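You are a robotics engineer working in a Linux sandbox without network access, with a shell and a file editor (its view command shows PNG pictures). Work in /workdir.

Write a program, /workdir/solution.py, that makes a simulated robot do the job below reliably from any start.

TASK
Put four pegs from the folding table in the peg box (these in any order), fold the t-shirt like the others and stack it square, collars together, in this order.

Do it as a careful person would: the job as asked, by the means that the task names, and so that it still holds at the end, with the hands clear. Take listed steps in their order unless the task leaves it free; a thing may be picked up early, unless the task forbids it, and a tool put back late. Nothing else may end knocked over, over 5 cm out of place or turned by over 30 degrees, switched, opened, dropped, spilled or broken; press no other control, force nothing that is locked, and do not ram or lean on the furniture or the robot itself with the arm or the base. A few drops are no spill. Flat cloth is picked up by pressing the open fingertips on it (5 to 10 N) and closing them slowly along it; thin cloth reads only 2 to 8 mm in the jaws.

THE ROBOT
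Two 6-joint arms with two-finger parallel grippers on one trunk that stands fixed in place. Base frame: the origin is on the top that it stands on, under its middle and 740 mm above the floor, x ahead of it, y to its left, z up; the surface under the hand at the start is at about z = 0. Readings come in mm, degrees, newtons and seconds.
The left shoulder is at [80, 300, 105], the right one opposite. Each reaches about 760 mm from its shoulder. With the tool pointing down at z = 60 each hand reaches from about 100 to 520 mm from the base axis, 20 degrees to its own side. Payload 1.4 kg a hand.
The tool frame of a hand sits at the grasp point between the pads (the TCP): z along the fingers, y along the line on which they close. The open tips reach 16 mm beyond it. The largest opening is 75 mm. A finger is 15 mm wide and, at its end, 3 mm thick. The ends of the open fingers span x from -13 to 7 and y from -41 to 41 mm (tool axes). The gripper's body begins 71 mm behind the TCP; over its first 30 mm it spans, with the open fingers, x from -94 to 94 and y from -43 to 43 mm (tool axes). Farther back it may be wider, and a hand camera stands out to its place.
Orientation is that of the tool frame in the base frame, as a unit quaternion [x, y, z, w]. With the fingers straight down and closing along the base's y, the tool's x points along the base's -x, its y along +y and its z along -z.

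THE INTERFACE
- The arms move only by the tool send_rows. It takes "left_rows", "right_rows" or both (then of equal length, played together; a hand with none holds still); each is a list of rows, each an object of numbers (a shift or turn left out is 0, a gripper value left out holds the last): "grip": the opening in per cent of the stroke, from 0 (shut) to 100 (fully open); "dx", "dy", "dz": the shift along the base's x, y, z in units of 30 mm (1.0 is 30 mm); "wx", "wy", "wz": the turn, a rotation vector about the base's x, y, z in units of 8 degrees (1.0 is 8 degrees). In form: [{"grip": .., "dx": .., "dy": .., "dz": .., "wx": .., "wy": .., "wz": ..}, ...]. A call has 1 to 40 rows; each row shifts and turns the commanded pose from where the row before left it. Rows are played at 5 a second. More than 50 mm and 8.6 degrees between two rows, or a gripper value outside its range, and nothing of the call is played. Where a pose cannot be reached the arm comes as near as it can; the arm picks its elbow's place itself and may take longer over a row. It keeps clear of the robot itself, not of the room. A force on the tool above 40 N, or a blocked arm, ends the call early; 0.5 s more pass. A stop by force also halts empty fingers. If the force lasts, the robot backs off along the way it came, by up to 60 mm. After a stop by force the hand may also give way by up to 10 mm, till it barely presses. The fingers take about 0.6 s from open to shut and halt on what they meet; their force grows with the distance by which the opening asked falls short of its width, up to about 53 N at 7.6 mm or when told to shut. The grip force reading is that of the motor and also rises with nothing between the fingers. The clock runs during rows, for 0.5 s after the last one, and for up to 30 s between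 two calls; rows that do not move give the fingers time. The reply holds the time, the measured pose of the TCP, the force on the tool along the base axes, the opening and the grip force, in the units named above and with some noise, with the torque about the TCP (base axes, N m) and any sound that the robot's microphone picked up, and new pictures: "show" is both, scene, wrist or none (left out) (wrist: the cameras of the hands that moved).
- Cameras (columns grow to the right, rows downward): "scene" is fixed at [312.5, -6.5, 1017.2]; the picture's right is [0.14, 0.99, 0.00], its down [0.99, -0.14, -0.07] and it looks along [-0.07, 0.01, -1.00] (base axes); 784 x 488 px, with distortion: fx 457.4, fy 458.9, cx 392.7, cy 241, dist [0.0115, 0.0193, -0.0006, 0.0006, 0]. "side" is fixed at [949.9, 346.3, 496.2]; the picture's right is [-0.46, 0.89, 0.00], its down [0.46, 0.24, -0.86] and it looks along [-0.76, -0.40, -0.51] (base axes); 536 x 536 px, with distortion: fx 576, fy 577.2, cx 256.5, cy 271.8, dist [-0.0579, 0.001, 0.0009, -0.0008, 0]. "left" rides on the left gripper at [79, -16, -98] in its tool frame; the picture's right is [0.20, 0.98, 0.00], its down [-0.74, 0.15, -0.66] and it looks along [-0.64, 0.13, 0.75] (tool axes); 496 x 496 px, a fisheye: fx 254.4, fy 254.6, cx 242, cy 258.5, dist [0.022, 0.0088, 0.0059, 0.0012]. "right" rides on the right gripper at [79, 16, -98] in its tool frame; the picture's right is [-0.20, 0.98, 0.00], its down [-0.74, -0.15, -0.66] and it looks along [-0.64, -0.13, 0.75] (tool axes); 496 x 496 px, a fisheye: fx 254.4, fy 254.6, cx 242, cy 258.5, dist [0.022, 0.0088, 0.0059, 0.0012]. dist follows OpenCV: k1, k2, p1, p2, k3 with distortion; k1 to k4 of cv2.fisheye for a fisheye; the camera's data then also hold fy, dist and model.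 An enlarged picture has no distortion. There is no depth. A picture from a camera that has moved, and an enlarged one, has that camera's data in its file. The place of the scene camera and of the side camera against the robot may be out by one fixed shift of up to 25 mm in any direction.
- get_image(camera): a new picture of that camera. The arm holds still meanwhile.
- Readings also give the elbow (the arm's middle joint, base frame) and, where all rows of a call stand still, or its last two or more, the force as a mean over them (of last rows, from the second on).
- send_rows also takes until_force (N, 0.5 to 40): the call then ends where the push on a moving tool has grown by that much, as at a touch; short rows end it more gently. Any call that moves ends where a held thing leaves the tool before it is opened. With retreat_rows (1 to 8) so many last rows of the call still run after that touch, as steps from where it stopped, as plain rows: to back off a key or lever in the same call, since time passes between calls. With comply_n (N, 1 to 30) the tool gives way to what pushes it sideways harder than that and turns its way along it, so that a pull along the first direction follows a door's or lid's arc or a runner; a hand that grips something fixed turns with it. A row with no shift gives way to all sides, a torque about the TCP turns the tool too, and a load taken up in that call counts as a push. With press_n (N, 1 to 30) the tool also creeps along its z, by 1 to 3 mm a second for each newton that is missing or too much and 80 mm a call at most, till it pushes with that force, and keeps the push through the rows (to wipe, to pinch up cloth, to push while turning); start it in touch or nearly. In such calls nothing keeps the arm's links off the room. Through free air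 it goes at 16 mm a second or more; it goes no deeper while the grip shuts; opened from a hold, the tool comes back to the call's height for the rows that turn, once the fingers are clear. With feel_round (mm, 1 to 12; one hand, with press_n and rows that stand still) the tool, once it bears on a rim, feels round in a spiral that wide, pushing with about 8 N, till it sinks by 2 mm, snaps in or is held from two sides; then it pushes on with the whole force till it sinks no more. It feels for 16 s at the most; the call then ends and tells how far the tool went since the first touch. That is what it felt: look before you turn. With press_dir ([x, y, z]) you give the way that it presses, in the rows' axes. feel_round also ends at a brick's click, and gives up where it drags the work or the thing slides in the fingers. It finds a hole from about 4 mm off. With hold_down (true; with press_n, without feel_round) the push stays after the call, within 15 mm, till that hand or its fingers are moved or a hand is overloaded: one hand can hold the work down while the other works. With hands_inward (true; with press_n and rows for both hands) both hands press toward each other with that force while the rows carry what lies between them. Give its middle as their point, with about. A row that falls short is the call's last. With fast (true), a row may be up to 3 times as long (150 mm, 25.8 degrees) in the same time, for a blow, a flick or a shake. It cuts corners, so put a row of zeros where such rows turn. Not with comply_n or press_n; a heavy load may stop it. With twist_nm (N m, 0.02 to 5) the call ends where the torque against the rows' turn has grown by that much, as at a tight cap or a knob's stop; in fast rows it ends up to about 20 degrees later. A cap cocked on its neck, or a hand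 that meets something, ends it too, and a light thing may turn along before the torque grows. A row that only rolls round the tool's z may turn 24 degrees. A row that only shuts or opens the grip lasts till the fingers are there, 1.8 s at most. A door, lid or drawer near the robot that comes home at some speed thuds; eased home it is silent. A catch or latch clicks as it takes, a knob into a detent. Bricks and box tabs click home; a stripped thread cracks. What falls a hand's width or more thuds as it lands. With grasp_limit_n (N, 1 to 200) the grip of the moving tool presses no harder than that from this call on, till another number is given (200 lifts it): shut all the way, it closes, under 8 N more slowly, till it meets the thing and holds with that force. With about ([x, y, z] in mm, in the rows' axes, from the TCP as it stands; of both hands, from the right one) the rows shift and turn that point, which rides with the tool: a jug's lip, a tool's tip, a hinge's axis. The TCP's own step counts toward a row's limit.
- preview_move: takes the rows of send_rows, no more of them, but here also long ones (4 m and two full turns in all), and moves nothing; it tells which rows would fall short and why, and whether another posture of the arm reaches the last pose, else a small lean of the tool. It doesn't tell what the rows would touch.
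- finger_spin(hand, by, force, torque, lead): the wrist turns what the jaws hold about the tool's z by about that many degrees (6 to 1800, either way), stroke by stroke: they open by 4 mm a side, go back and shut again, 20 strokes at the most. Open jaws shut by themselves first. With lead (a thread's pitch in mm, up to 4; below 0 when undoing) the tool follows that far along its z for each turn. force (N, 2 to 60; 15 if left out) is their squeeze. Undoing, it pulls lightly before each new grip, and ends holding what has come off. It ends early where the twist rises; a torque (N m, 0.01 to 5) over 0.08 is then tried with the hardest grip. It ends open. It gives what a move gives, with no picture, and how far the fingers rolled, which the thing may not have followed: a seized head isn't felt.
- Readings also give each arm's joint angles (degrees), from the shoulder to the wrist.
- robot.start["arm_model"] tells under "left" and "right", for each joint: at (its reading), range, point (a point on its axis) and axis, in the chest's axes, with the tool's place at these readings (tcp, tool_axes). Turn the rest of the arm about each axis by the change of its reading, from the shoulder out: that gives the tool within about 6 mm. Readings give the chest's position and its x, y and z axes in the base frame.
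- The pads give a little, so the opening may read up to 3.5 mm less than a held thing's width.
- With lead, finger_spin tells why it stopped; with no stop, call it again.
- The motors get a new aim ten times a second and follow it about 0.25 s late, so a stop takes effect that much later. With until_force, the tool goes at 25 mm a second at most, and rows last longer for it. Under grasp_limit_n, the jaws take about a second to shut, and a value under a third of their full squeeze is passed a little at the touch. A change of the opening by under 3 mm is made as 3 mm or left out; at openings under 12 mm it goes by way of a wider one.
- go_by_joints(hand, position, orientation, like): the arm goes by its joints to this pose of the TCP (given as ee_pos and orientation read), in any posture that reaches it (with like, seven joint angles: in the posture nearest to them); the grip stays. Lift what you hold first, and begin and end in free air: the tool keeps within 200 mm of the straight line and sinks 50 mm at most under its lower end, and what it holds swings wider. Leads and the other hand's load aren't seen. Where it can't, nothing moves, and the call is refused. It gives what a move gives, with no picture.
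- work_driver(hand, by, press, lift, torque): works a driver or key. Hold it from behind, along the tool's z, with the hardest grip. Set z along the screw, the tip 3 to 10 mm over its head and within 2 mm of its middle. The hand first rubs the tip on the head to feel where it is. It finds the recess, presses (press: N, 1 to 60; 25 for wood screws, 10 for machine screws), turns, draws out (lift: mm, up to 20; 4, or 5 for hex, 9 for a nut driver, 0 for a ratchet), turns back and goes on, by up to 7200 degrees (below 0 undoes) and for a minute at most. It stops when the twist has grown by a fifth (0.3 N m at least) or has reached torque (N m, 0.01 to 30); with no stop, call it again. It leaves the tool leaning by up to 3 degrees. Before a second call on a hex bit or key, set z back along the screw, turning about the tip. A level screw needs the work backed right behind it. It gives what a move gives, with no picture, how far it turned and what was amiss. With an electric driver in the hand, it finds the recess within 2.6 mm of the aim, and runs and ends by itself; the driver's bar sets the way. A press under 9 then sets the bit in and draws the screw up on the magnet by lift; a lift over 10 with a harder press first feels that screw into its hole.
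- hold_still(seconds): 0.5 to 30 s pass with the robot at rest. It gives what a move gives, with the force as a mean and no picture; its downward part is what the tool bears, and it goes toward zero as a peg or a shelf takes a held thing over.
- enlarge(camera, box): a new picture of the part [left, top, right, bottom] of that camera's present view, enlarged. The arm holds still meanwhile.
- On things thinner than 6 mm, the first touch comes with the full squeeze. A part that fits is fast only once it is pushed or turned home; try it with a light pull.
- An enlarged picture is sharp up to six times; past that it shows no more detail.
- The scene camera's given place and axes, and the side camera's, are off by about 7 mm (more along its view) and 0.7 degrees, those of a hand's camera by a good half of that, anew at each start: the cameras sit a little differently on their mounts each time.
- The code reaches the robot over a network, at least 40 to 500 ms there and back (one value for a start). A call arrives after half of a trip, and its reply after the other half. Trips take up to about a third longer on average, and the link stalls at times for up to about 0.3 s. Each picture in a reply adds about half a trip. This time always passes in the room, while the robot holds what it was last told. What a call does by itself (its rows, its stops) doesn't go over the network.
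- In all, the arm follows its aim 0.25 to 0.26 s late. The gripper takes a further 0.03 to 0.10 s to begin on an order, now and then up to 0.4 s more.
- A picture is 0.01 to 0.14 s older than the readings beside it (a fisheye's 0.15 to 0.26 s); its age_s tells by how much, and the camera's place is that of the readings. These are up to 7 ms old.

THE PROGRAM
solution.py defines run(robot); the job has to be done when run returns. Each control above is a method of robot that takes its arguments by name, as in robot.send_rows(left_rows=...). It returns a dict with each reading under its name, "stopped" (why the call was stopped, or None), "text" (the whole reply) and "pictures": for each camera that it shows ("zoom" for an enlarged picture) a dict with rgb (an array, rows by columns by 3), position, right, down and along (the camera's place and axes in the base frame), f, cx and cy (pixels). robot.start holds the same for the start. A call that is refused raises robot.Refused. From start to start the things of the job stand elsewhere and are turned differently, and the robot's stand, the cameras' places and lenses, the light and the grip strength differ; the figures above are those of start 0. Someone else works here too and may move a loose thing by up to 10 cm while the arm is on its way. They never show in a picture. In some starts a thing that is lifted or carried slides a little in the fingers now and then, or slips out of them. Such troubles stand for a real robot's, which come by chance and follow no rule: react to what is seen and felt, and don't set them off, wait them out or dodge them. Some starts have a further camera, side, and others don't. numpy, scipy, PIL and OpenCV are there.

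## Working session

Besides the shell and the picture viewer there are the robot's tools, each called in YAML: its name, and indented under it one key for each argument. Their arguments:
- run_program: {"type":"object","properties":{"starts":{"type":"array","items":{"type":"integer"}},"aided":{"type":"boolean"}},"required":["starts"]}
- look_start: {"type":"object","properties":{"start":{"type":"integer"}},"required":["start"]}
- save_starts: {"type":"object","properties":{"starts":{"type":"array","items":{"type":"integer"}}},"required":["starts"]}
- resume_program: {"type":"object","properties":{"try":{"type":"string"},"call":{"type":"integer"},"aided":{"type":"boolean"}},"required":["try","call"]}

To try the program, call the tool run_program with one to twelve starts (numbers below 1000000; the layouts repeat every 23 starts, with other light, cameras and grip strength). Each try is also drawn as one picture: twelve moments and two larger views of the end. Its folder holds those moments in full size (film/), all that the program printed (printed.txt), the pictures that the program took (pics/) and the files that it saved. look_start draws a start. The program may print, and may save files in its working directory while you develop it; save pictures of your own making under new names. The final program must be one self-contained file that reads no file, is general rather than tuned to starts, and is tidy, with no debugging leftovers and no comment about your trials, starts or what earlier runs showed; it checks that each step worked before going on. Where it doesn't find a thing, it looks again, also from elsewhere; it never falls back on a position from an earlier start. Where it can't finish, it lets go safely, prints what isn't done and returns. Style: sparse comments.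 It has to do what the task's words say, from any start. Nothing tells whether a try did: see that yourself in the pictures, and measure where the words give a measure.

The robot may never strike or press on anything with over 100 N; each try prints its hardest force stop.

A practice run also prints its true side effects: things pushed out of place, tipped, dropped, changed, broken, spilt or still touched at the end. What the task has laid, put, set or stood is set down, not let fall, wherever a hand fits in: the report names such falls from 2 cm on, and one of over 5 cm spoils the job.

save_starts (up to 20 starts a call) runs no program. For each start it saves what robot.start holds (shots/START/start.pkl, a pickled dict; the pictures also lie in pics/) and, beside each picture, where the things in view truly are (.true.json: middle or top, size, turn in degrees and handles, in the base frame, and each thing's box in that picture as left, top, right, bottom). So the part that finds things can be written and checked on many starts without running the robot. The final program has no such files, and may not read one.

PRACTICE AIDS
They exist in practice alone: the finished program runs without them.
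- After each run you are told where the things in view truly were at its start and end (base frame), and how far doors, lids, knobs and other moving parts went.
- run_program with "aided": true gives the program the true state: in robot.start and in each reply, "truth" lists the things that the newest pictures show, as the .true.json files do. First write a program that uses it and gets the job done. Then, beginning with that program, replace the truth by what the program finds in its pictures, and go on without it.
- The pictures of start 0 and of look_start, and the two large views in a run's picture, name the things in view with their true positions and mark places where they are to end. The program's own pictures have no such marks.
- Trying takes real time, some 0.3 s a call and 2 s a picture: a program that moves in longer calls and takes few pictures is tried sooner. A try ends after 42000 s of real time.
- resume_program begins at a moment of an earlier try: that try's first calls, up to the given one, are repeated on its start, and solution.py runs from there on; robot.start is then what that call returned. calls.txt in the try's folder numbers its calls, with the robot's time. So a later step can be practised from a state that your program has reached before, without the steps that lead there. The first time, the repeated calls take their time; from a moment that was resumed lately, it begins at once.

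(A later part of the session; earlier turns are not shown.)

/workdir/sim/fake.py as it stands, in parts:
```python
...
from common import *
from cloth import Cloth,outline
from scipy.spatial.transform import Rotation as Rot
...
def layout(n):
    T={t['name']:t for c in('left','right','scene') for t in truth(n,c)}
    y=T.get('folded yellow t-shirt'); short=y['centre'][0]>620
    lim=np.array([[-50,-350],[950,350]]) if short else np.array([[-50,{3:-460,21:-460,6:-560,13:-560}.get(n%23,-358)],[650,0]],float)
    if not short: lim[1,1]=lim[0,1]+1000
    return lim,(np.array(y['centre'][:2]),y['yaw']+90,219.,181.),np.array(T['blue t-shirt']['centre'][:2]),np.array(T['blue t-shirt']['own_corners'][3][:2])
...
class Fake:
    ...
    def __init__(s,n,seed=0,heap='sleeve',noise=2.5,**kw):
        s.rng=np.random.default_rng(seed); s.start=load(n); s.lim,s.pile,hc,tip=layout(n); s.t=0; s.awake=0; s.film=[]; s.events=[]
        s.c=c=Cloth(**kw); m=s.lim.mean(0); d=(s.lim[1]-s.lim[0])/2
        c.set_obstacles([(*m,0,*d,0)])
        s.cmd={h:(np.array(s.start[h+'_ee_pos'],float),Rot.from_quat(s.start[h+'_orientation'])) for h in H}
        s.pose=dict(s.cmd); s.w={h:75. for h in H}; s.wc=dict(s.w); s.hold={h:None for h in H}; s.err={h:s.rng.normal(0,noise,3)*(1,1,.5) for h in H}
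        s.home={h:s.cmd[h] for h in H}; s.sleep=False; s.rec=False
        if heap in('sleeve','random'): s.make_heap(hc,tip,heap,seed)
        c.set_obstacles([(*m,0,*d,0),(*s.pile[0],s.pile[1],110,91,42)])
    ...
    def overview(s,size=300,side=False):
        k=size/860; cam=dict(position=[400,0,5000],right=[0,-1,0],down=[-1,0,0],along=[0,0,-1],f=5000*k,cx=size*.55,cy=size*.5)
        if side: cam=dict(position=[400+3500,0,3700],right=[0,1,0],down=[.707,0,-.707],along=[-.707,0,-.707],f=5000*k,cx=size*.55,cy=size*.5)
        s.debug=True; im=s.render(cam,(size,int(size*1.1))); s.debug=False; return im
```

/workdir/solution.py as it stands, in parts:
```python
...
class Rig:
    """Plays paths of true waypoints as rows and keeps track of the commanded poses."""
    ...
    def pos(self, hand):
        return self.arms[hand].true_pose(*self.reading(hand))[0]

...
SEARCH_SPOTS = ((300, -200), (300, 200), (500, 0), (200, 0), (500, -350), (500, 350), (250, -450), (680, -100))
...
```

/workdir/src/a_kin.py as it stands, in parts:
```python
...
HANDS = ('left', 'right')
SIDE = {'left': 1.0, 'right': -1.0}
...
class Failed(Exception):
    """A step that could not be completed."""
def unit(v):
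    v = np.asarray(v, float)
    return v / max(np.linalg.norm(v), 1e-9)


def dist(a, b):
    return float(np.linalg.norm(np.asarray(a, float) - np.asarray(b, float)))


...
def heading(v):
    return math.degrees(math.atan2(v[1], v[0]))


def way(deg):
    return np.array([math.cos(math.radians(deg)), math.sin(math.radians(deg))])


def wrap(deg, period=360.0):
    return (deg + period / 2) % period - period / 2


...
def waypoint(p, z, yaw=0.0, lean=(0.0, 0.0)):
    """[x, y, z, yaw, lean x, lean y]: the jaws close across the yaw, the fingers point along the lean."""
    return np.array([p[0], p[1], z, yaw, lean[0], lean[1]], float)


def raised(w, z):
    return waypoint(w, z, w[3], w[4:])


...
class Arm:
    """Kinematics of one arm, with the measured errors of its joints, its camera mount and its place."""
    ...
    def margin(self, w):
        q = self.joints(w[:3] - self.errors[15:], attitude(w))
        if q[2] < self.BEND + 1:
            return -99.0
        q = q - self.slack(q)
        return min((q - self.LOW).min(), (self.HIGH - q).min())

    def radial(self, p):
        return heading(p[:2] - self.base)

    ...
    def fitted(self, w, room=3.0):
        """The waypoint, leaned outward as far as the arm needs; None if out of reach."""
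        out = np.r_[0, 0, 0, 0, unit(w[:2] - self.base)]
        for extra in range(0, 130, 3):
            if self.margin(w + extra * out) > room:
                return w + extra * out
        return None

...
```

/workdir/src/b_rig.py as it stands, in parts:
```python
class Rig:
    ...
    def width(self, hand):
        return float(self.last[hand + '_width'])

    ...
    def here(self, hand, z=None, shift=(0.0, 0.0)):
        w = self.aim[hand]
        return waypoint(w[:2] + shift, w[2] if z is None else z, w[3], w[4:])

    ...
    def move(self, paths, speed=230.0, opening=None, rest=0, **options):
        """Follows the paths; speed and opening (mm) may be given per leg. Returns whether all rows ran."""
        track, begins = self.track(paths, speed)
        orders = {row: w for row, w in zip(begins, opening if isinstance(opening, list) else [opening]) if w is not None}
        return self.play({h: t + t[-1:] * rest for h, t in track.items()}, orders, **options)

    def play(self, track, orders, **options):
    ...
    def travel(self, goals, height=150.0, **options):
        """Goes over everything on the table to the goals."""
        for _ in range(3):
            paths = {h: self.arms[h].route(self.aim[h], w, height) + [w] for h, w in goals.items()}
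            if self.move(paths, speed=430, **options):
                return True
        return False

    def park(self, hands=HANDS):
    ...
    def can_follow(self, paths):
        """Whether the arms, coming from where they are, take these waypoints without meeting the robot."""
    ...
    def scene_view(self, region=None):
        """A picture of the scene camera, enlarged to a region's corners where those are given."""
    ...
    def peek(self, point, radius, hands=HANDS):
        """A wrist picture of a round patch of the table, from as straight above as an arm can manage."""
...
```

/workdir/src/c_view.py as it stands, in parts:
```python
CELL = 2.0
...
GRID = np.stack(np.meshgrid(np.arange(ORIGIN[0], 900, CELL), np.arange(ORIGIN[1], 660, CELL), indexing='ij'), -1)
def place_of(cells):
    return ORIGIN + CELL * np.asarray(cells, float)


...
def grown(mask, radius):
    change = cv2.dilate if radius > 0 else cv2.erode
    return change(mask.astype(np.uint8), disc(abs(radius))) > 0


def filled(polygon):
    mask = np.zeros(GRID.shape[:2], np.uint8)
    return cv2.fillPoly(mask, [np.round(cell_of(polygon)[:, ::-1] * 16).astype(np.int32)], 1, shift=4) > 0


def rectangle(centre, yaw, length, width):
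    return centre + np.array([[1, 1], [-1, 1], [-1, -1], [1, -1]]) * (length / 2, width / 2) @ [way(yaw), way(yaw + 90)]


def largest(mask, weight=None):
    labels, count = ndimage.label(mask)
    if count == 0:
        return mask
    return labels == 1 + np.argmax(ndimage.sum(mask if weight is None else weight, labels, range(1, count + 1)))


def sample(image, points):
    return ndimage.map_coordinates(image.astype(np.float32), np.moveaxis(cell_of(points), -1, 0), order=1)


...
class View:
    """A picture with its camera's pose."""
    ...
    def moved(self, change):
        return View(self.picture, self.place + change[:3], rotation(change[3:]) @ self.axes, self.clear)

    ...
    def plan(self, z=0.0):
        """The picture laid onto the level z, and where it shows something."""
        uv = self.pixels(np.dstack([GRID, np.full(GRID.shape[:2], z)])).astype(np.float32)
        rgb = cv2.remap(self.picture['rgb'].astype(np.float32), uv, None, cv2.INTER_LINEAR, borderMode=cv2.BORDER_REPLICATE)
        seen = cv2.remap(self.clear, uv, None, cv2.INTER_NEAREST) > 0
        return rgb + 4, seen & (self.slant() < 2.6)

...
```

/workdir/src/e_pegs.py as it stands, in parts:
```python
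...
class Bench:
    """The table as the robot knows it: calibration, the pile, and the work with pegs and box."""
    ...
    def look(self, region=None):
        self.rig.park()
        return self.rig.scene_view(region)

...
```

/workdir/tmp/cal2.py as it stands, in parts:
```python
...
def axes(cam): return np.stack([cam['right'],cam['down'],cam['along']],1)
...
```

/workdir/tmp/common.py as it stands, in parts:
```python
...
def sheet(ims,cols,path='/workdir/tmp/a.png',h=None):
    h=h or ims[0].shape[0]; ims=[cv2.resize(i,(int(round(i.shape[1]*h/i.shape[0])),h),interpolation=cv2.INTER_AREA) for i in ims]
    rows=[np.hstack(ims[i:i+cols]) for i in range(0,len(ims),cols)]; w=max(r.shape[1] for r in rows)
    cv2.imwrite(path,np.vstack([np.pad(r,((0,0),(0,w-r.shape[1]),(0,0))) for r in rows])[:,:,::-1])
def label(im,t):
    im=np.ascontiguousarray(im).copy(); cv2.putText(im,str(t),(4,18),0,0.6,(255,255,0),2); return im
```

```bash
cd /workdir && cat tmp/common.py tmp/lib.py tmp/v2.py tmp/edit.py src/exp5.py; ls runs old | head -80
```

```text
import pickle,cv2,numpy as np,json
def load(s): return pickle.load(open(f'/workdir/shots/{s}/start.pkl','rb'))
def truth(s,c='scene'): return json.load(open(f'/workdir/shots/{s}/pics/000_{c}.true.json'))['things']
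def project(cam,P):
    P=np.asarray(P,float); d=P-np.asarray(cam['position'])
    x=d@np.asarray(cam['right']); y=d@np.asarray(cam['down']); z=d@np.asarray(cam['along'])
    k=cam.get('dist'); fy=cam.get('fy',cam['f'])
    if cam.get('model')=='fisheye':
        r=np.hypot(x,y)+1e-9; t=np.arctan2(r,z); t2=t*t
        s=t*(1+t2*(k[0]+t2*(k[1]+t2*(k[2]+t2*k[3]))))/r; a=x*s; b=y*s
    else:
        z=np.maximum(z,1e-3); a=x/z; b=y/z
        if k is not None:
            r2=np.minimum(a*a+b*b,2); g=1+r2*(k[0]+r2*(k[1]+r2*k[4]))
            a,b=a*g+2*k[2]*a*b+k[3]*(r2+2*a*a), b*g+k[2]*(r2+2*b*b)+2*k[3]*a*b
    return np.stack([cam['f']*a+cam['cx'],fy*b+cam['cy']],-1)
def top(cam,z=0,x0=-100,x1=1000,y0=-700,y1=700,res=2.):
    xs=np.arange(x1,x0,-res); ys=np.arange(y1,y0,-res)
    X,Y=np.meshgrid(xs,ys,indexing='ij'); uv=project(cam,np.stack([X,Y,np.full_like(X,z)],-1)).astype(np.float32)
    return cv2.remap(cam['rgb'],uv[...,0],uv[...,1],cv2.INTER_LINEAR)
def runlog(run,s): return pickle.load(open(f'/workdir/runs/{run}_start{s}/log.pkl','rb'))
def sheet(ims,cols,path='/workdir/tmp/a.png',h=None):
    h=h or ims[0].shape[0]; ims=[cv2.resize(i,(int(round(i.shape[1]*h/i.shape[0])),h),interpolation=cv2.INTER_AREA) for i in ims]
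    rows=[np.hstack(ims[i:i+cols]) for i in range(0,len(ims),cols)]; w=max(r.shape[1] for r in rows)
    cv2.imwrite(path,np.vstack([np.pad(r,((0,0),(0,w-r.shape[1]),(0,0))) for r in rows])[:,:,::-1])
def label(im,t):
    im=np.ascontiguousarray(im).copy(); cv2.putText(im,str(t),(4,18),0,0.6,(255,255,0),2); return im
import sys,glob; sys.path.insert(0,'/workdir/tmp')
from common import *
import time
for f in sorted(glob.glob('/workdir/src/[a-h]_*.py')): exec(compile(open(f).read(),f,'exec'))
def show(a,x0=-80,x1=900,y0=-660,y1=660):
    a=np.asarray(a)
    if a.dtype==bool: a=a*255.
    if a.ndim==2: a=np.dstack([a]*3)
    i0,j0=cell_of((x0,y0)).astype(int); i1,j1=cell_of((x1,y1)).astype(int)
    return np.ascontiguousarray(np.clip(a[i0:i1,j0:j1],0,255).astype(np.uint8)[::-1,::-1])
def draw(im,pts,col=(255,0,0),closed=True):
    cv2.polylines(im,[np.round(cell_of(pts)[:,::-1]*16).astype(np.int32)],closed,col,1,cv2.LINE_8,4)
def dot(im,p,col=(255,0,0),r=3): cv2.circle(im,tuple(np.round(cell_of(p)[::-1]).astype(int).tolist()),r,col,-1)
def tmask(lim): return ((GRID>lim[0])&(GRID<lim[1])).all(-1)
from lib import *
def view_of(r,cam):
    p=r['pictures'][cam if cam in r['pictures'] else 'zoom']
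    v=View(p)
    if cam=='scene': return v.moved(r['scene_error'])
    a=Arm(cam); a.errors=r['errors'][cam]; v.hide_gripper(*r['reading'][cam],r['widths'][cam]); return v.on_arm(a,*r['reading'][cam])
if __name__=='__main__':
  ims=[]
  for s in (0,3,4,13,19,21):
    st,L=runlog('007',s)
    k=[i for i,l in enumerate(L) if l[0]=='note' and l[1][0]=='pile'][-1]; pile=L[k][1][2]
    n,kw,r=L[k-1]; v=view_of(r,kw['camera']); im=np.clip(v.plan(34)[0],0,255).astype(np.uint8).copy()
    draw(im,rectangle(*pile)); c=pile[0]
    ims.append(label(cv2.resize(show(im,c[0]-170,c[0]+170,c[1]-170,c[1]+170),(400,400)),s))
    t=[t for t in st['truth'] if 'yellow' in t['name']]; print(s,np.round(pile[0]),np.round(pile[1:]),t and (t[0]['centre'],t[0]['size'],t[0]['yaw']))
  for s in (0,3,4,13,19,21):
    st,L=runlog('007',s)
    n,kw,r=[l for l in L if l[0]=='get_image' and l[1]['camera']=='scene'][1]
    v=view_of(r,'scene'); im=np.clip(v.plan(8)[0],0,255).astype(np.uint8).copy()
    for p,rr in (((0,0),50),((60,300),35),((60,-300),35)): draw(im,np.array([np.array(p)+rr*way(a) for a in range(0,360,20)]))
    ims.append(label(cv2.resize(show(im,-80,300,-380,380),(800,400)),s))
  sheet(ims[:6],6,'/workdir/tmp/a.png',300); sheet(ims[6:],3,'/workdir/tmp/b.png',300)
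  cv2.imwrite('/workdir/tmp/a.png',np.vstack([cv2.imread('/workdir/tmp/a.png'),cv2.imread('/workdir/tmp/b.png')]))
def edit(p,*pairs):
    p='/workdir/'+p; s=open(p).read()
    for a,b in pairs:
        if isinstance(a,tuple): a=s[s.index(a[0]):s.index(a[1],s.index(a[0])+1) if a[1] else None]
        assert s.count(a)==1,(p,s.count(a),a)
        s=s.replace(a,b)
    open(p,'w').write(s)

def run(robot):
    try:
        rig=Rig(robot); B=Bench(rig); B.survey(); B.stow_pegs(); B.clear_box()
        B.look(rectangle(np.array([380.,0]),0,560,620))
        h='right'; w=waypoint((200,-120),0,90); w[2]=-8+tip_drop(w,35)
        for d in (0,0.6,1.2,2.5):
            rig.travel({h:raised(w,60)},height=60 if d else 150,openings={h:35},rest=1); rig.move({h:w},speed=130,rest=1); t=rig.last['time']
            rig.play({h:[w+[0,0,z*d,0,0,0] for z in (-1,0,-1,0)]},{h:{0:26,1:17,2:9,3:0}}); note('timing',d,rig.last['time']-t,rig.width(h),rig.pos(h)-w[:3])
        rig.move({h:raised(w,100)})
        B.restore_box(); B.look()
    except Exception as e:
        import traceback; note(traceback.format_exc()); print(repr(e)[:100])
    finally: dump(robot)
old:
devlog.py
exp2.py
exp3.py
exp4.py
kin.py
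motion.py
solution_exp3.py

runs:
003_start0
004_start0
004_start11
004_start13
004_start2
004_start20
004_start4
004_start6
004_start9
005_start0
005_start11
005_start13
005_start14
005_start16
005_start2
005_start21
005_start3
005_start5
005_start6
005_start7
005_start9
006_start0
006_start1
006_start2
006_start3
006_start4
006_start5
006_start6
006_start7
007_start0
007_start1
007_start10
007_start13
007_start16
007_start19
007_start21
007_start22
007_start3
007_start4
007_start5
007_start8
```

View /workdir/start0/pics/000_scene.png

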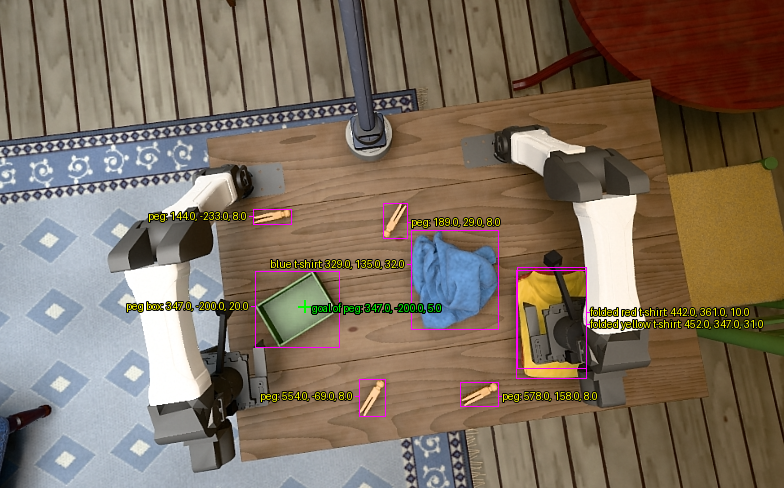

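```bash
cd /workdir && ls runs/006_start0 runs/006_start0/pics | head -40; cat old/exp4.py | head -120
```

```text
runs/006_start0:
calls.txt
film
film.png
log.txt
pics
prev.pkl
printed.txt
solution.py

runs/006_start0/pics:
000_left.json
000_left.png
000_right.json
000_right.png
000_scene.json
000_scene.png
000_side.json
000_side.png

import itertools
IDS={312.5:0,305.8:1,92.1:2,434.4:3,260.2:4,280.7:5,669.4:6,313.1:7}
def run(robot):
    A=Arms(robot); k=IDS[round(float(robot.start['pictures']['scene']['position'][0]),1)]
    out=[]
    A.move({h:A.here(h,160) for h in HANDS},rest=1)
    if k<2:
        def T(tag,rows,**kw):
            A.call('send_rows',left_rows=[{'grip':47.}]); t=A.call('send_rows',left_rows=[{'dz':0.}])['time']
            r=A.call('send_rows',left_rows=rows,**kw); note('timing',tag,len(rows),r['time']-t,r['left_width'],r['left_grip_force'])
        T('nothing',[{'dz':0.}])
        T('one',[{'grip':0.}])
        T('one+2still',[{'grip':0.},{'dz':0.},{'dz':0.}])
        for d in (0.1,0.3,0.6,1.1,2.1):
            T(f'step{d}',[{'grip':g,'dz':s*d/30} for g,s in zip((35.,23,12,0),(1,-1,1,-1))])
        T('stepstill',[{'grip':g} for g in (35.,23,12,0)])
        T('turn',[{'grip':g,'wz':s*0.6/8} for g,s in zip((35.,23,12,0),(1,-1,1,-1))])
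        T('limit45',[{'grip':0.}],grasp_limit_n=45)
        T('limit45 move',[{'grip':0.,'dz':.05},{'dz':-.05}])
        T('limit25',[{'grip':0.}],grasp_limit_n=25)
        T('lifted',[{'grip':0.}],grasp_limit_n=200)
    grid=list(itertools.product(HANDS,(-50,0,30,60),(16,60,150,300),(-100,-70,-35,0,35,70,100),(-20,0,20)))
    for h,az,z,ry,lean in grid[k::8]:
        a=-SIDE[h]*az; u=way(a); track=[A.aim[h]]
        track.append(waypoint(base(h)+300*u,120,a-SIDE[h]*ry,0*u))
        for r in range(290,49,-10): track.append(waypoint(base(h)+r*u,z,a-SIDE[h]*ry,lean*u))
        try: t=robot.preview_move(**{h+'_rows':A.rows(track,None,0)})
        except robot.Refused as e: t={'text':'refused '+str(e)}
        out.append((h,az,z,ry,lean,{k_:v for k_,v in t.items()}))
    pickle.dump(out,open('prev.pkl','wb'))
```

```bash
cd /workdir && cat > tmp/s1.py <<'E'
from common import *
import glob
ims=[]
for run,ss in (('005',(0,2,5,7)),):
  for s in ss:
    fs=sorted(glob.glob(f'/workdir/runs/{run}_start{s}/pics/*_scene.png')); print(s,len(fs))
    for f in fs[-5:]:
        im=cv2.imread(f)[:,:,::-1]; ims.append(label(im[120:460,200:600],f'{s} {f[-13:-10]}'))
sheet(ims,5,h=255)
E
cd tmp && python3 s1.py
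```

```text
0 12
2 12
5 12
7 12
```

View /workdir/tmp/a.png

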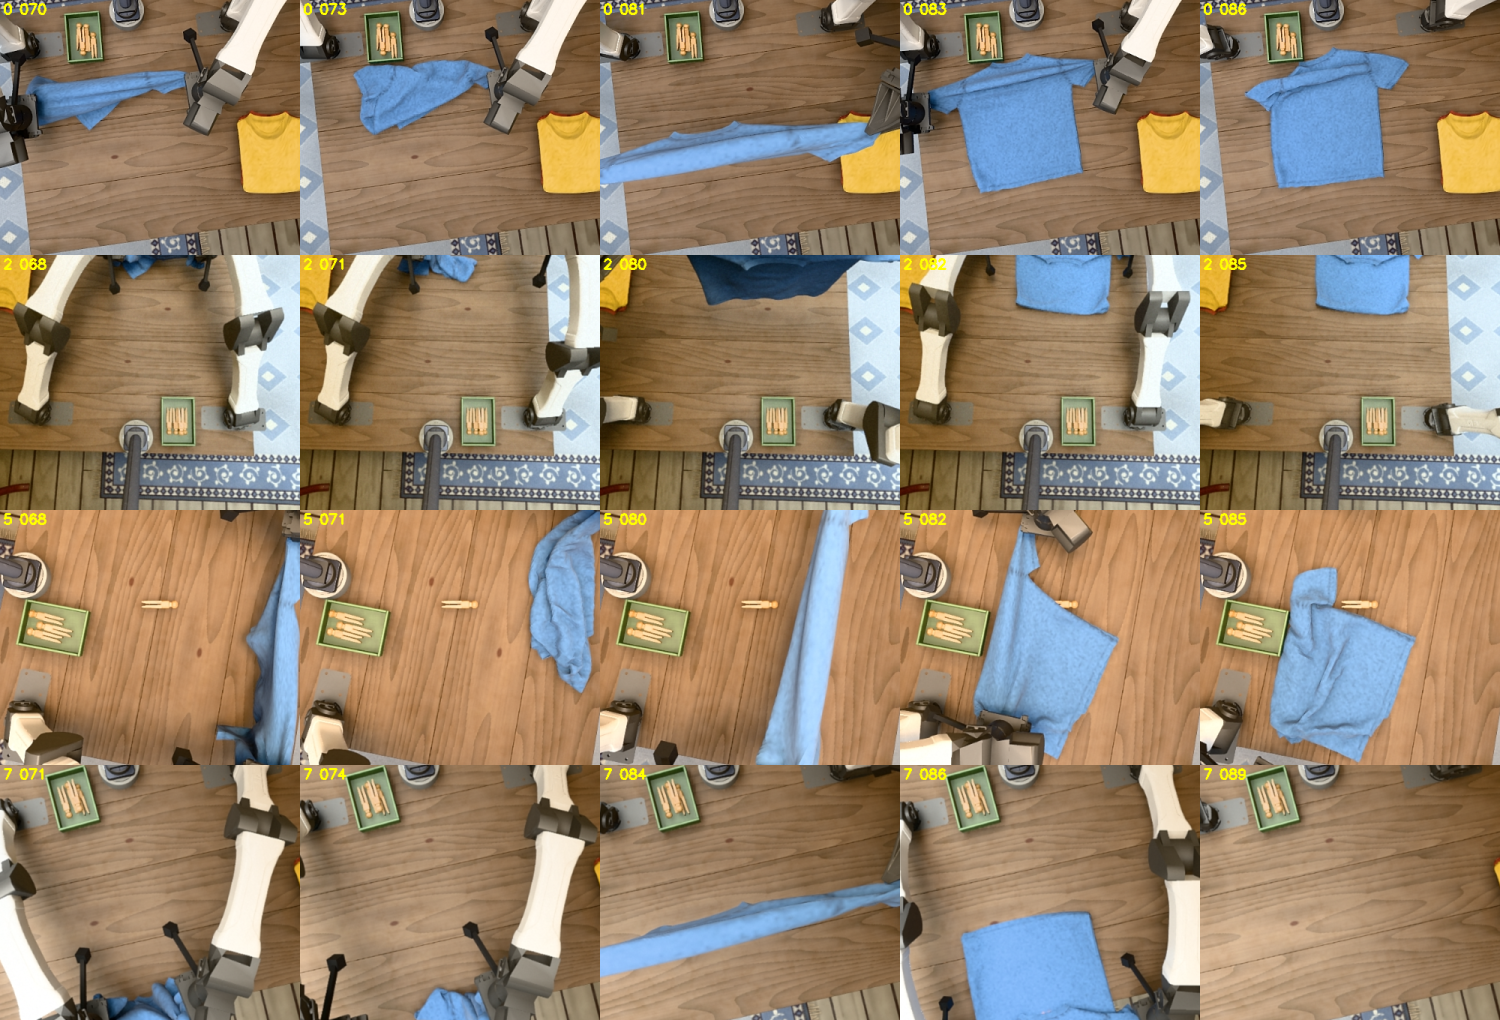

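```bash
cd /workdir && grep -n "def pinch" -A32 old/exp3.py | head -90; grep -n "pinch(" old/exp3.py; grep -h "pinch" runs/005_start{0,2,7}/log.txt | cut -c1-200 | head -24
```

```text
47:    def pinch(s,targets,hold=None):
48-        A=s.A; W={}
49-        for h,(p,out) in targets.items():
50-            W[h]=A.within(h,waypoint(p,10,yaw_across(h,p,out+(90 if s.tangent else 0))))
51-        A.move({h:[A.here(h,max(A.aim[h][2],140)),np.r_[w[:2],140,w[3:]],np.r_[w[:2],75,w[3:]]] for h,w in W.items()},speed=450,grips={h:s.opening for h in W},rest=1,show='wrist')
52-        o=[s.opening-9,s.opening*0.5,14,0,0] 
53-        if s.mode=='pos':
54-            A.move({h:np.r_[w[:2],6,w[3:]] for h,w in W.items()},speed=130,rest=1)
55-            A.jaws({h:o for h in W},show='wrist')
56-        else:
57-            A.move({h:np.r_[w[:2],20,w[3:]] for h,w in W.items()},speed=130)
58-            try: A.jaws({h:[np.nan,np.nan]+o for h in W},press_n=7,show='wrist')
59-            except A.robot.Refused as e:
60-                note('refused',e)
61-                for h in W: A.jaws({h:[np.nan,np.nan]+o},press_n=7,show='wrist')
62-        A.move({h:A.here(h,90) for h in W})
63-        ok={h:A.width(h)>0.8 for h in W}; note('pinch',ok); return ok
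64-    def grab(s,which,inset=18):
65-        A=s.A; todo=dict(which)
66-        for k in range(3):
67-            tg={}
68-            for h,i in todo.items():
69-                c=s.own()[i][:2]; out=unit(c-s.mid()[:2]); tg[h]=(c-out*(inset+14*k),heading(out))
70-            ok=s.pinch(tg); todo={h:i for h,i in todo.items() if not ok[h]}
71-            if not todo: return
72-            s.see(A.move({h:A.here(h,150) for h in todo},show='both'))
73-        raise RuntimeError('no grip')
74-    def jolt(s,hands):
75-        A=s.A
76-        A.move({h:[A.here(h,shift=(0,0,d)) for d in (-110,0,-110,0)] for h in hands},speed=700,rest=2)
77-    def body(s):
78-        A=s.A; s.do_pegs()
79-        yc=-170 if s.T['folded yellow t-shirt']['centre'][1]<300 and s.T['folded yellow t-shirt']['centre'][0]<600 else (-60 if s.T['folded yellow t-shirt']['centre'][0]<600 else 0)
47:    def pinch(s,targets,hold=None):
70:            ok=s.pinch(tg); todo={h:i for h,i in todo.items() if not ok[h]}
pinch {'left': True}
pinch {'right': True}
pinch {'right': True}
pinch {'left': True}
pinch {'right': True}
pinch {'right': True}
pinch {'left': True}
pinch {'right': True}
pinch {'right': True}
```

```bash
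cd /workdir/tmp && cat > s2.py <<'E'
from lib import *
sys.path.insert(0,'/workdir/sim')
from fake import layout
for n in range(23):
    lim,pile,hc,tip=layout(n); c,psi=pile[:2]
    hand='left' if c[0]<620 else 'right'; arm=Arm(hand); t=psi+180
    out=[]
    for sg in (-90,90):
        yaw=wrap(t+sg); ok=[]
        for lean in range(-42,43,6):
            good=True
            for s,z in ((-125,275),(-125,240),(0,150),(100,58)):
                p=c+s*way(t); best=-99
                for tilt in range(-30,61,10):
                    w=waypoint(p,z,yaw,lean*way(yaw)+tilt*way(t)); best=max(best,arm.margin(w))
                good&=best>3
            if good: ok.append(lean)
        out.append(f'{yaw:5.0f}:{(ok[0],ok[-1]) if ok else None}')
    print(n,np.round(c),round(wrap(t)),hand[0],lim[0,1],*out)
arm=Arm('left')
for x,y in ((380,-50),(380,-140),(380,30)):
  for lean in (-36,-18,0,18,36):
    ok=[yaw for yaw in range(-180,180,3) if arm.margin(waypoint((x,y),16,yaw,lean*way(yaw)))>3]
    print(x,y,lean,ok and (ok[0],ok[-1]),end=' | ')
  print()
E
python3 s2.py
```

```text
0 [452. 347.] -6 l -358.0   -96:(-42, 24)    84:(-42, 42)
1 [358. 371.] -21 l -358.0  -111:(-42, -42)    69:(12, 42)
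2 [491. 451.] -3 l -358.0   -93:(-42, 6)    87:(-36, 42)
3 [361. 296.] -16 l -460.0  -106:(-42, 0)    74:(0, 42)
4 [ 681. -121.] -110 r -350   160:None   -20:None
5 [424. 407.] 18 l -358.0   -72:(-42, 42)   108:(-42, 42)
6 [395. 228.] 7 l -560.0   -83:(-12, 42)    97:(-42, -6)
7 [416. 447.] 0 l -358.0   -90:(-42, -12)    90:(-24, 42)
8 [710. -77.] -120 r -350   150:None   -30:None
9 [408. 436.] 12 l -358.0   -78:(-42, 30)   102:(-42, 42)
10 [ 706. -101.] -102 r -350   168:None   -12:None
11 [691. -65.] -104 r -350   166:None   -14:None
12 [460. 422.] 2 l -358.0   -88:(-42, 24)    92:(-42, 42)
13 [367. 257.] -4 l -560.0   -94:(-18, 42)    86:(-36, 24)
14 [387. 453.] 16 l -358.0   -74:(-42, 30)   106:(-36, 42)
15 [430. 443.] 15 l -358.0   -75:(-42, 42)   105:(-42, 42)
16 [429. 423.] 6 l -358.0   -84:(-42, 24)    96:(-42, 42)
17 [442. 410.] 21 l -358.0   -69:(-42, 42)   111:(-42, 42)
18 [314. 374.] 2 l -358.0   -88:(-6, -6)    92:(24, 42)
19 [ 720. -133.] -79 r -350  -169:None    11:None
20 [363. 375.] -11 l -358.0  -101:(-42, -24)    79:(6, 42)
21 [469. 274.] 21 l -460.0   -69:(-24, 42)   111:(-42, -18)
22 [681. -71.] -61 r -350  -151:None    29:None
380 -50 -36 (-171, 78) | 380 -50 -18 (-171, 75) | 380 -50 0 (-165, 72) | 380 -50 18 (-159, 63) | 380 -50 36 (-141, 45) | 
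380 -140 -36 (-177, 69) | 380 -140 -18 (-174, 66) | 380 -140 0 [] | 380 -140 18 [] | 380 -140 36 (-120, 12) | 
380 30 -36 (-168, 87) | 380 30 -18 (-165, 84) | 380 30 0 (-159, 78) | 380 30 18 (-150, 72) | 380 30 36 (-141, 60) | 
```

```bash
cd /workdir && cat > src/f_shirt.py <<'E'


HALF_SHIRT = np.array([(0, 155), (255, 162), (250, 190), (320, 250), (365, 162), (400, 55), (388, 30), (384, 0)], float)
SHIRT = np.vstack([HALF_SHIRT, HALF_SHIRT[-2::-1] * (1, -1)])
SHIRT_LENGTH = 400.0


class Frame:
    """Coordinates along a heading (s) and to the left of it (u)."""

    def __init__(self, origin, head):
        self.origin, self.head = np.array(origin, float), head
        self.axes = np.array([way(head), way(head + 90)])

    def __call__(self, *su):
        return self.origin + np.squeeze(su) @ self.axes

    def of(self, points):
        return (points - self.origin) @ self.axes.T


def blue_in(view, table, z=4.0):
    rgb, seen = view.plan(z)
    r, g, b = cv2.split(rgb)
    return grown(grown(seen & table & (b > 1.2 * r) & (b > 1.05 * g), -2), 2), seen


def shirt_mask(view, table, z=4.0):
    return ndimage.binary_fill_holes(largest(blue_in(view, table, z)[0]))


def outline(mask, tolerance=0.0):
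    contour = max(cv2.findContours(mask.astype(np.uint8), cv2.RETR_EXTERNAL, cv2.CHAIN_APPROX_NONE)[0], key=len)
    return place_of((cv2.approxPolyDP(contour, tolerance / CELL, True) if tolerance else contour)[:, 0, ::-1])


def depth_in(mask):
    """Distance from the mask's edge, negative outside."""
    inner, outer = (cv2.distanceTransform(m.astype(np.uint8), cv2.DIST_L2, 5) for m in (mask, ~mask))
    return CELL * np.where(mask, inner - 0.5, 0.5 - outer)


def along(corners, step=10.0):
    return np.vstack([np.linspace(a, b, max(2, int(dist(a, b) / step))) for a, b in zip(corners, corners[1:])])


def inward(mask, point):
    points = GRID[mask]
    return unit(points[np.linalg.norm(points - point, axis=1) < 45].mean(0) - point)


def loose_end(mask):
    """The point of a heap that sticks out most."""
    rim = outline(mask)
    thin = sample(cv2.GaussianBlur(mask.astype(np.float32), (0, 0), 14), rim)
    return rim[np.argmax(np.linalg.norm(rim - GRID[mask].mean(0), axis=1) - 300 * thin)]


def find_hem(mask):
    """Frame in the middle of the hem, heading for the collar, and the hem's corners; None if no hem shows."""
    depth, found = depth_in(mask), []
    for left, right in itertools.permutations(outline(mask, 6), 2):
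        half = dist(left, right) / 2
        if 120 < half < 170:
            hem = Frame((left + right) / 2, heading(left - right) - 90)
            misfit = sample(depth, hem(along([(110, half), (0, half), (0, -half), (110, -half)])))
            if sample(depth, hem([(70, 0)] * 2))[0] > 40:
                found.append((np.sqrt(np.mean(misfit ** 2)) + 0.12 * abs(half - 153), hem, left, right))
    best = min(found, key=lambda option: option[0], default=None)
    note('hem', best and (best[0], best[1].origin, best[1].head, dist(*best[2:])))  # dev
    return best[1:] if best and best[0] < 10 else None


def register(mask, frame, half_width=(-200, 200)):
    """The frame moved so that the shirt's pattern, as far as it lies within half_width, fits the outline."""
    pattern = along(np.vstack([SHIRT[-1:], SHIRT]))
    pattern = pattern[(pattern[:, 1] > half_width[0]) & (pattern[:, 1] < half_width[1])]
    pattern = pattern[(pattern[:, 0] < 220) | (np.abs(pattern[:, 1]) < 110)]
    depth = depth_in(mask)
    fit = optimize.least_squares(lambda x: sample(depth, Frame(frame.origin + x[:2] - 100, frame.head + (x[2] - 100) / 3)(pattern)),
                                 np.full(3, 100.0), diff_step=0.01, loss='soft_l1', f_scale=3).x - 100
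    return Frame(frame.origin + fit[:2], frame.head + fit[2] / 3)


def flaws(mask, hem):
    """How far the outline falls short of the spread shirt's body, and how far it sticks out at hem and collar."""
    body = along(np.array([(345, 140), (365, 140), (400, 55), (384, 0), (400, -55), (365, -140), (345, -140)], float))
    sides = along(np.array([(225, 160), (3, 152), (3, -152), (225, -160)], float))
    s = hem.of(outline(mask))[:, 0]
    return -sample(depth_in(mask), hem(np.vstack([body, sides]))).min(), max(-s.min(), s.max() - SHIRT_LENGTH)
E
cat > src/g_cloth.py <<'E'


JAW = 35.0
TURNS = (0, 20, -20, 40, -40, 65, -65, 90)


class Spoilt(Exception):
    """A move with the cloth went wrong; the shirt has to be looked at anew."""


class Cloth:
    """Seeing, pinching and laying the shirt."""

    def __init__(self, bench):
        self.bench, self.rig = bench, bench.rig
        self.frame = self.choose_frame()
        self.misses = 0

    def choose_frame(self):
        """Where the spread shirt lies clear of pile, table edge and trunk, and within reach of both hands."""
        bench, arms = self.bench, self.rig.arms
        free = bench.table & ~filled(rectangle(*bench.pile)) & (GRID[..., 0] > 105)
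        room = depth_in(free)
        seen = View(self.rig.robot.start['pictures']['scene']).moved(self.rig.scene_error).plan()[1].astype(np.float32)
        shirt, swept = along(SHIRT, 30), along(np.array([(70, 240), (400, 200), (440, 0), (400, -200), (70, -240)], float), 30)

        def cost(frame):
            excess = [3 * (22 - sample(room, frame(shirt)).min()), -sample(room, frame(swept)).min()]
            for hand, arm in arms.items():
                side = SIDE[hand]
                across = frame(15, -140 * side)
                pole = abs(arm.base @ way(heading(across - arm.base) + 90))
                excess += [2 * (180 - arm.span(frame(15, 140 * side))), arm.span(across) - 490, 2 * (130 - pole),
                           arm.span(frame(320, -50 * side)) - 560, arm.span(frame(450, 140 * side)) - 610]
            return np.sum(np.maximum(excess, 0) ** 2) + 3 * abs(frame.head) + 600 * (1 - sample(seen, frame(shirt)).mean())

        frames = [Frame((x, y), head) for x in range(140, 261, 12) for y in range(-160, 81, 12) for head in range(-40, 41, 5)]
        best = min(frames, key=cost)
        note('frame', best.origin, best.head, cost(best))  # dev
        return best

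    def see(self):
        """The shirt's mask on the table, pieced together from as many pictures as it takes."""
        view = self.bench.look(self.frame([(-50, -300), (-50, 300), (470, 300), (470, -300)]))
        cloth, known = np.zeros((2, *GRID.shape[:2]), bool)
        spots = [np.array(spot, float) for spot in SEARCH_SPOTS]
        for attempt in range(10):
            if view is not None:
                blue, seen = blue_in(view, self.bench.table)
                seen = grown(seen, -4)
                cloth |= blue & seen & ~known
                known |= seen
            mask = ndimage.binary_fill_holes(largest(cloth))
            cut = grown(mask, 6) & ~known & self.bench.table
            if mask.sum() > 3000 and (cut.sum() < 15 or attempt > 4):
                note('mask', np.packbits(mask))  # dev
                return mask
            if attempt == 0:
                view = self.rig.scene_view()
            else:
                view = self.rig.peek(GRID[largest(cut)].mean(0) if mask.sum() > 500 and cut.any() else spots.pop(0), 130)
        raise Failed('the t-shirt was not found')

    def pinches(self, hand, edge, into, turns=TURNS, inset=18.0):
        """(cost, waypoint) of the ways to pinch the cloth at a point of its edge."""
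        p = edge + (inset + 4 * self.misses) * into
        options = [(0.6 * cost + 0.3 * abs(turn), w) for turn in turns
                   for cost, w in self.bench.grips(hand, p, heading(into) + turn, JAW, 0, (0, 6, -6, 12, -12))[:4]]
        return sorted(options, key=lambda option: option[0])

    def choose(self, options, onward=lambda grips: {h: [] for h in grips}):
        """The cheapest of the hands' pinches that can be made together and carried on; None if there is none."""
        sets = sorted(itertools.product(*(o[:14] for o in options.values())), key=lambda both: sum(o[0] for o in both))
        refused = {hand: [] for hand in options}
        previews = 0
        for both in sets:
            grips = {hand: w for hand, (_, w) in zip(options, both)}
            if any(w is other for h, w in grips.items() for other in refused[h]):
                continue
            paths = {h: [raised(w, 80), w] + onward(grips)[h] for h, w in grips.items()}
            if self.rig.can_follow(paths):
                return grips
            for hand in grips:
                if not self.rig.can_follow({hand: paths[hand][:2]}):
                    refused[hand].append(grips[hand])
            previews += 1
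            if previews > 20:
                break
        return None

    def pinch(self, grips, creep=None):
        """Presses the open fingertips on the cloth and closes them slowly, shifting by creep meanwhile."""
        rig = self.rig
        note('pinch', grips)  # dev
        rig.park([hand for hand in HANDS if hand not in grips])
        rig.travel({h: raised(w, 85) for h, w in grips.items()}, opening=JAW)
        rig.move({h: [raised(w, w[2] + 24), raised(w, w[2] - 9 - 2 * self.misses)] for h, w in grips.items()}, speed=[150, 58])
        lacking = {h: np.clip(8 - (rig.pos(h)[2] - rig.aim[h][2]), 0, 8) for h in grips}
        note('lacking', lacking)  # dev
        rig.play({h: [rig.here(h, rig.aim[h][2] - lacking[h] + wiggle, share * creep[h] if creep else (0, 0))
                      for share, wiggle in ((0, -1.2), (0.3, 0), (0.55, -1.2), (0.8, 0), (1, -1.2))] for h in grips},
                 {1: 27, 2: 19, 3: 12, 4: 0})
        if not self.holding(grips):
            self.misses = min(self.misses + 1, 3)
            self.let_go(grips)
            raise Spoilt('a pinch came up empty')
        self.misses = 0

    def holding(self, hands):
        return all(self.rig.width(hand) > 1.0 for hand in hands)

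    def let_go(self, hands, shifts=None):
        rig = self.rig
        rig.move({h: [rig.here(h, None, shifts[h] if shifts else (0, 0)), rig.here(h, rig.aim[h][2] + 20, shifts[h] if shifts else (0, 0)),
                      rig.here(h, 140)] for h in hands}, speed=[20, 60, 300], opening=[26, None, None])

    def carry(self, paths, speed=230.0, **options):
        """Moves the held cloth; after a slip or a stop it is laid down."""
        if self.rig.move(paths, speed, **options) and self.holding(paths):
            return
        note('carry failed', self.rig.last['text'][:200])  # dev
        held = [hand for hand in paths if self.holding([hand])]
        for hand in paths:
            if hand not in held[:1]:
                if hand in held:
                    self.rig.move({h: self.rig.here(h, 40) for h in held}, speed=150)
                self.let_go([hand])
                self.rig.park([hand])
        if held and self.rig.aim[held[0]][2] > 60:
            self.rig.move({held[0]: self.over(held[0], self.frame(200, 0), 30)}, speed=150)
        if held:
            self.let_go(held[:1])
        raise Spoilt('the cloth slipped or the arm was stopped')

    def over(self, hand, p, z, yaw=None):
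        az = self.rig.arms[hand].radial(p)
        return waypoint(p, z, az if yaw is None else az + np.clip(yaw - az, -95, 95))

    def lay_line(self, mask, tip):
        """Lifts the shirt by a tip and lays it out long, with that tip on the right."""
        options = {hand: self.pinches(hand, tip, inward(mask, tip)) for hand in HANDS}
        hands = sorted((h for h in HANDS if options[h]), key=lambda h: options[h][0][0])
        grips = next(filter(None, (self.choose({hand: options[hand]}) for hand in hands)), None)
        if grips is None:
            raise Spoilt('the tip is out of reach')
        self.pinch(grips)
        hand, = grips
        start, end = self.frame([(30, 190), (320, -235)] if hand == 'right' else [(320, 220), (70, -210)])
        self.carry({hand: [self.rig.here(hand, 130), self.over(hand, (grips[hand][:2] * 3 + start) / 4, 400), self.over(hand, start, 560)]}, 320)
        self.carry({hand: [self.over(hand, start, 520), self.over(hand, end + 0.06 * (start - end), 50), self.over(hand, end, 24)]}, [230, 230, 110])
        self.let_go([hand])
        return [end]

    def lay_pair(self, mask, tips, drop):
        """Hangs the shirt taut from two tips and lays it toward the trunk; drop is the length that hangs down."""
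        rig, frame = self.rig, self.frame
        tips = dict(zip(HANDS, sorted(tips, key=lambda tip: -frame.of(tip)[1])))
        grips = self.choose({hand: self.pinches(hand, tip, inward(mask, tip)) for hand, tip in tips.items()})
        if grips is None:
            raise Spoilt('the tips are out of reach')
        span = grips['left'][:2] - grips['right'][:2]
        gap, turn = float(np.linalg.norm(span)) - 10, wrap(frame.head + 90 - heading(span))

        def both(s, z):
            return {h: self.over(h, frame(s, SIDE[h] * gap / 2), z, grips[h][3] + turn) for h in HANDS}

        def path(*stations):
            return {h: [both(*station)[h] for station in stations] for h in HANDS}

        self.pinch(grips)
        self.carry({h: [rig.here(h, 120), both(270, drop + 60)[h]] for h in HANDS}, 300)
        slack = gap - dist(rig.pos('left'), rig.pos('right'))
        widest, step = (300, 12) if drop > 380 else (480, 24)
        while gap + step < widest:
            gap += step
            self.carry(both(270, drop + 60))
            lag = gap - dist(rig.pos('left'), rig.pos('right')) - slack
            note('stretch', gap, lag, slack)  # dev
            if lag > 7:
                gap -= lag
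                break
        near = next(s for s in range(15, 200, 5) if all(rig.arms[h].span(w) > 182 for h, w in both(s, 0).items()))
        far = next(s for s in range(int(near + drop + 90), 200, -5)
                   if all(rig.arms[h].fitted(w) is not None for h, w in both(s, drop + 25).items()))
        note('lay', gap, near, far)  # dev
        self.carry(path((far, drop + 25), (near + 45, 50), (near, 22)), [260, 230, 110])
        self.let_go(HANDS)
        return [w[:2] for w in both(near, 0).values()]

    def next_tips(self, mask, held):
        """The point that hung lowest, and the former hold farther from it."""
        rim = outline(mask)
        if len(held) == 1:
            new = rim[np.argmax(np.linalg.norm(rim - held[0], axis=1))]
        else:
            new = rim[np.argmax(self.frame.of(rim)[:, 0])]
        old = max(held, key=lambda p: dist(p, new))
        offsets = np.linalg.norm(rim - old, axis=1)
        close = rim[offsets < offsets.min() + 35]
        return new, close[np.argmax(np.linalg.norm(close - new, axis=1))]

    def front_up(self, hem):
        return False

    def spread(self):
        """Opens the shirt out on its front, with the collar away from the trunk. Returns its mask and hem frame."""
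        held, pairs = [], 0
        for attempt in range(16):
            mask = self.see()
            hem = find_hem(mask)
            try:
                if hem:
                    fit = register(mask, hem[0])
                    short, excess = flaws(mask, fit)
                    note('open', short, excess, fit.origin, fit.head)  # dev
                    placed = dist(fit.origin, self.frame.origin) < 45 and abs(wrap(fit.head - self.frame.head)) < 12
                    if placed and short < 14 + attempt and excess < 22 + attempt:
                        return mask, fit
                    held, pairs = self.lay_pair(mask, hem[1:], SHIRT_LENGTH), 0
                elif held and pairs < 4:
                    held, pairs = self.lay_pair(mask, self.next_tips(mask, held), 335), pairs + 1
                else:
                    held, pairs = self.lay_line(mask, loose_end(mask)), 0
            except Spoilt as trouble:
                note('spoilt', trouble)  # dev
                if not self.misses:
                    held = []
        raise Failed('the t-shirt could not be spread out')
E
cat > sim/go.py <<'E'
import sys,glob,time,pickle; sys.path.insert(0,'/workdir/sim')
from fake import *
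for f in sorted(glob.glob('/workdir/src/[a-h]_*.py')): exec(compile(open(f).read(),f,'exec'))
def _fmt(x):
    if isinstance(x, np.ndarray): return np.round(x).astype(int).tolist()
    if isinstance(x, (float, np.floating)): return round(float(x), 1)
    if isinstance(x, (list, tuple)): return [_fmt(y) for y in x]
    if isinstance(x, dict): return {k: _fmt(y) for k, y in x.items()}
    return x
FILM=[]; LOG=[]; R=[None]; VERB=[0]
def note(*a):
    if a[0]=='mask': FILM.append(label(R[0].overview(260),len(FILM))); return
    LOG.append(a)
    if VERB[0]>1 or VERB[0] and a[0] not in('stretch','lacking','pinch'): print(*[_fmt(x) for x in a])
def setup(n,seed=0,**kw):
    r=R[0]=Fake(n,seed,**kw); rig=Rig(r); b=Bench(rig); b.limits=r.lim.astype(float); b.table=((GRID>r.lim[0])&(GRID<r.lim[1])).all(-1); b.pile=r.pile
    return r,rig,b
E
cat > sim/t1.py <<'E'
from go import *
VERB[0]=1
for n in range(23):
    r,rig,b=setup(n,heap=None); t=time.time(); print(n,end=' '); c=Cloth(b)
print(time.time()-t)
E
sed -i 's/^from cloth import Cloth,outline/from cloth import Cloth as Sheet/; s/s.c=c=Cloth(/s.c=c=Sheet(/' sim/fake.py && cd sim && python3 t1.py
```

```text
0 frame [164, 8] -5 56.9
1 frame [164, -4] 0 0.0
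2 frame [164, -4] 0 0.0
3 frame [164, -16] -5 277.3
4 frame [164, 8] -5 54.1
5 frame [164, -4] 0 0.0
6 frame [164, -16] -15 7071.7
7 frame [164, -4] 0 0.0
8 frame [152, -16] 0 208.3
9 frame [164, -4] 0 0.0
10 frame [164, -16] 0 91.3
11 frame [164, -4] 0 0.0
12 frame [164, -4] 0 0.0
13 frame [188, -28] -5 2964.1
14 frame [164, -4] 0 0.0
15 frame [164, -4] 0 0.0
16 frame [164, -4] 0 0.0
17 frame [164, -4] 0 0.0
18 frame [164, -4] 0 0.0
19 frame [164, -4] 0 0.0
20 frame [164, -4] 0 0.0
21 frame [164, -16] -10 1931.2
22 frame [140, -4] 0 614.3
0.7502837181091309
```

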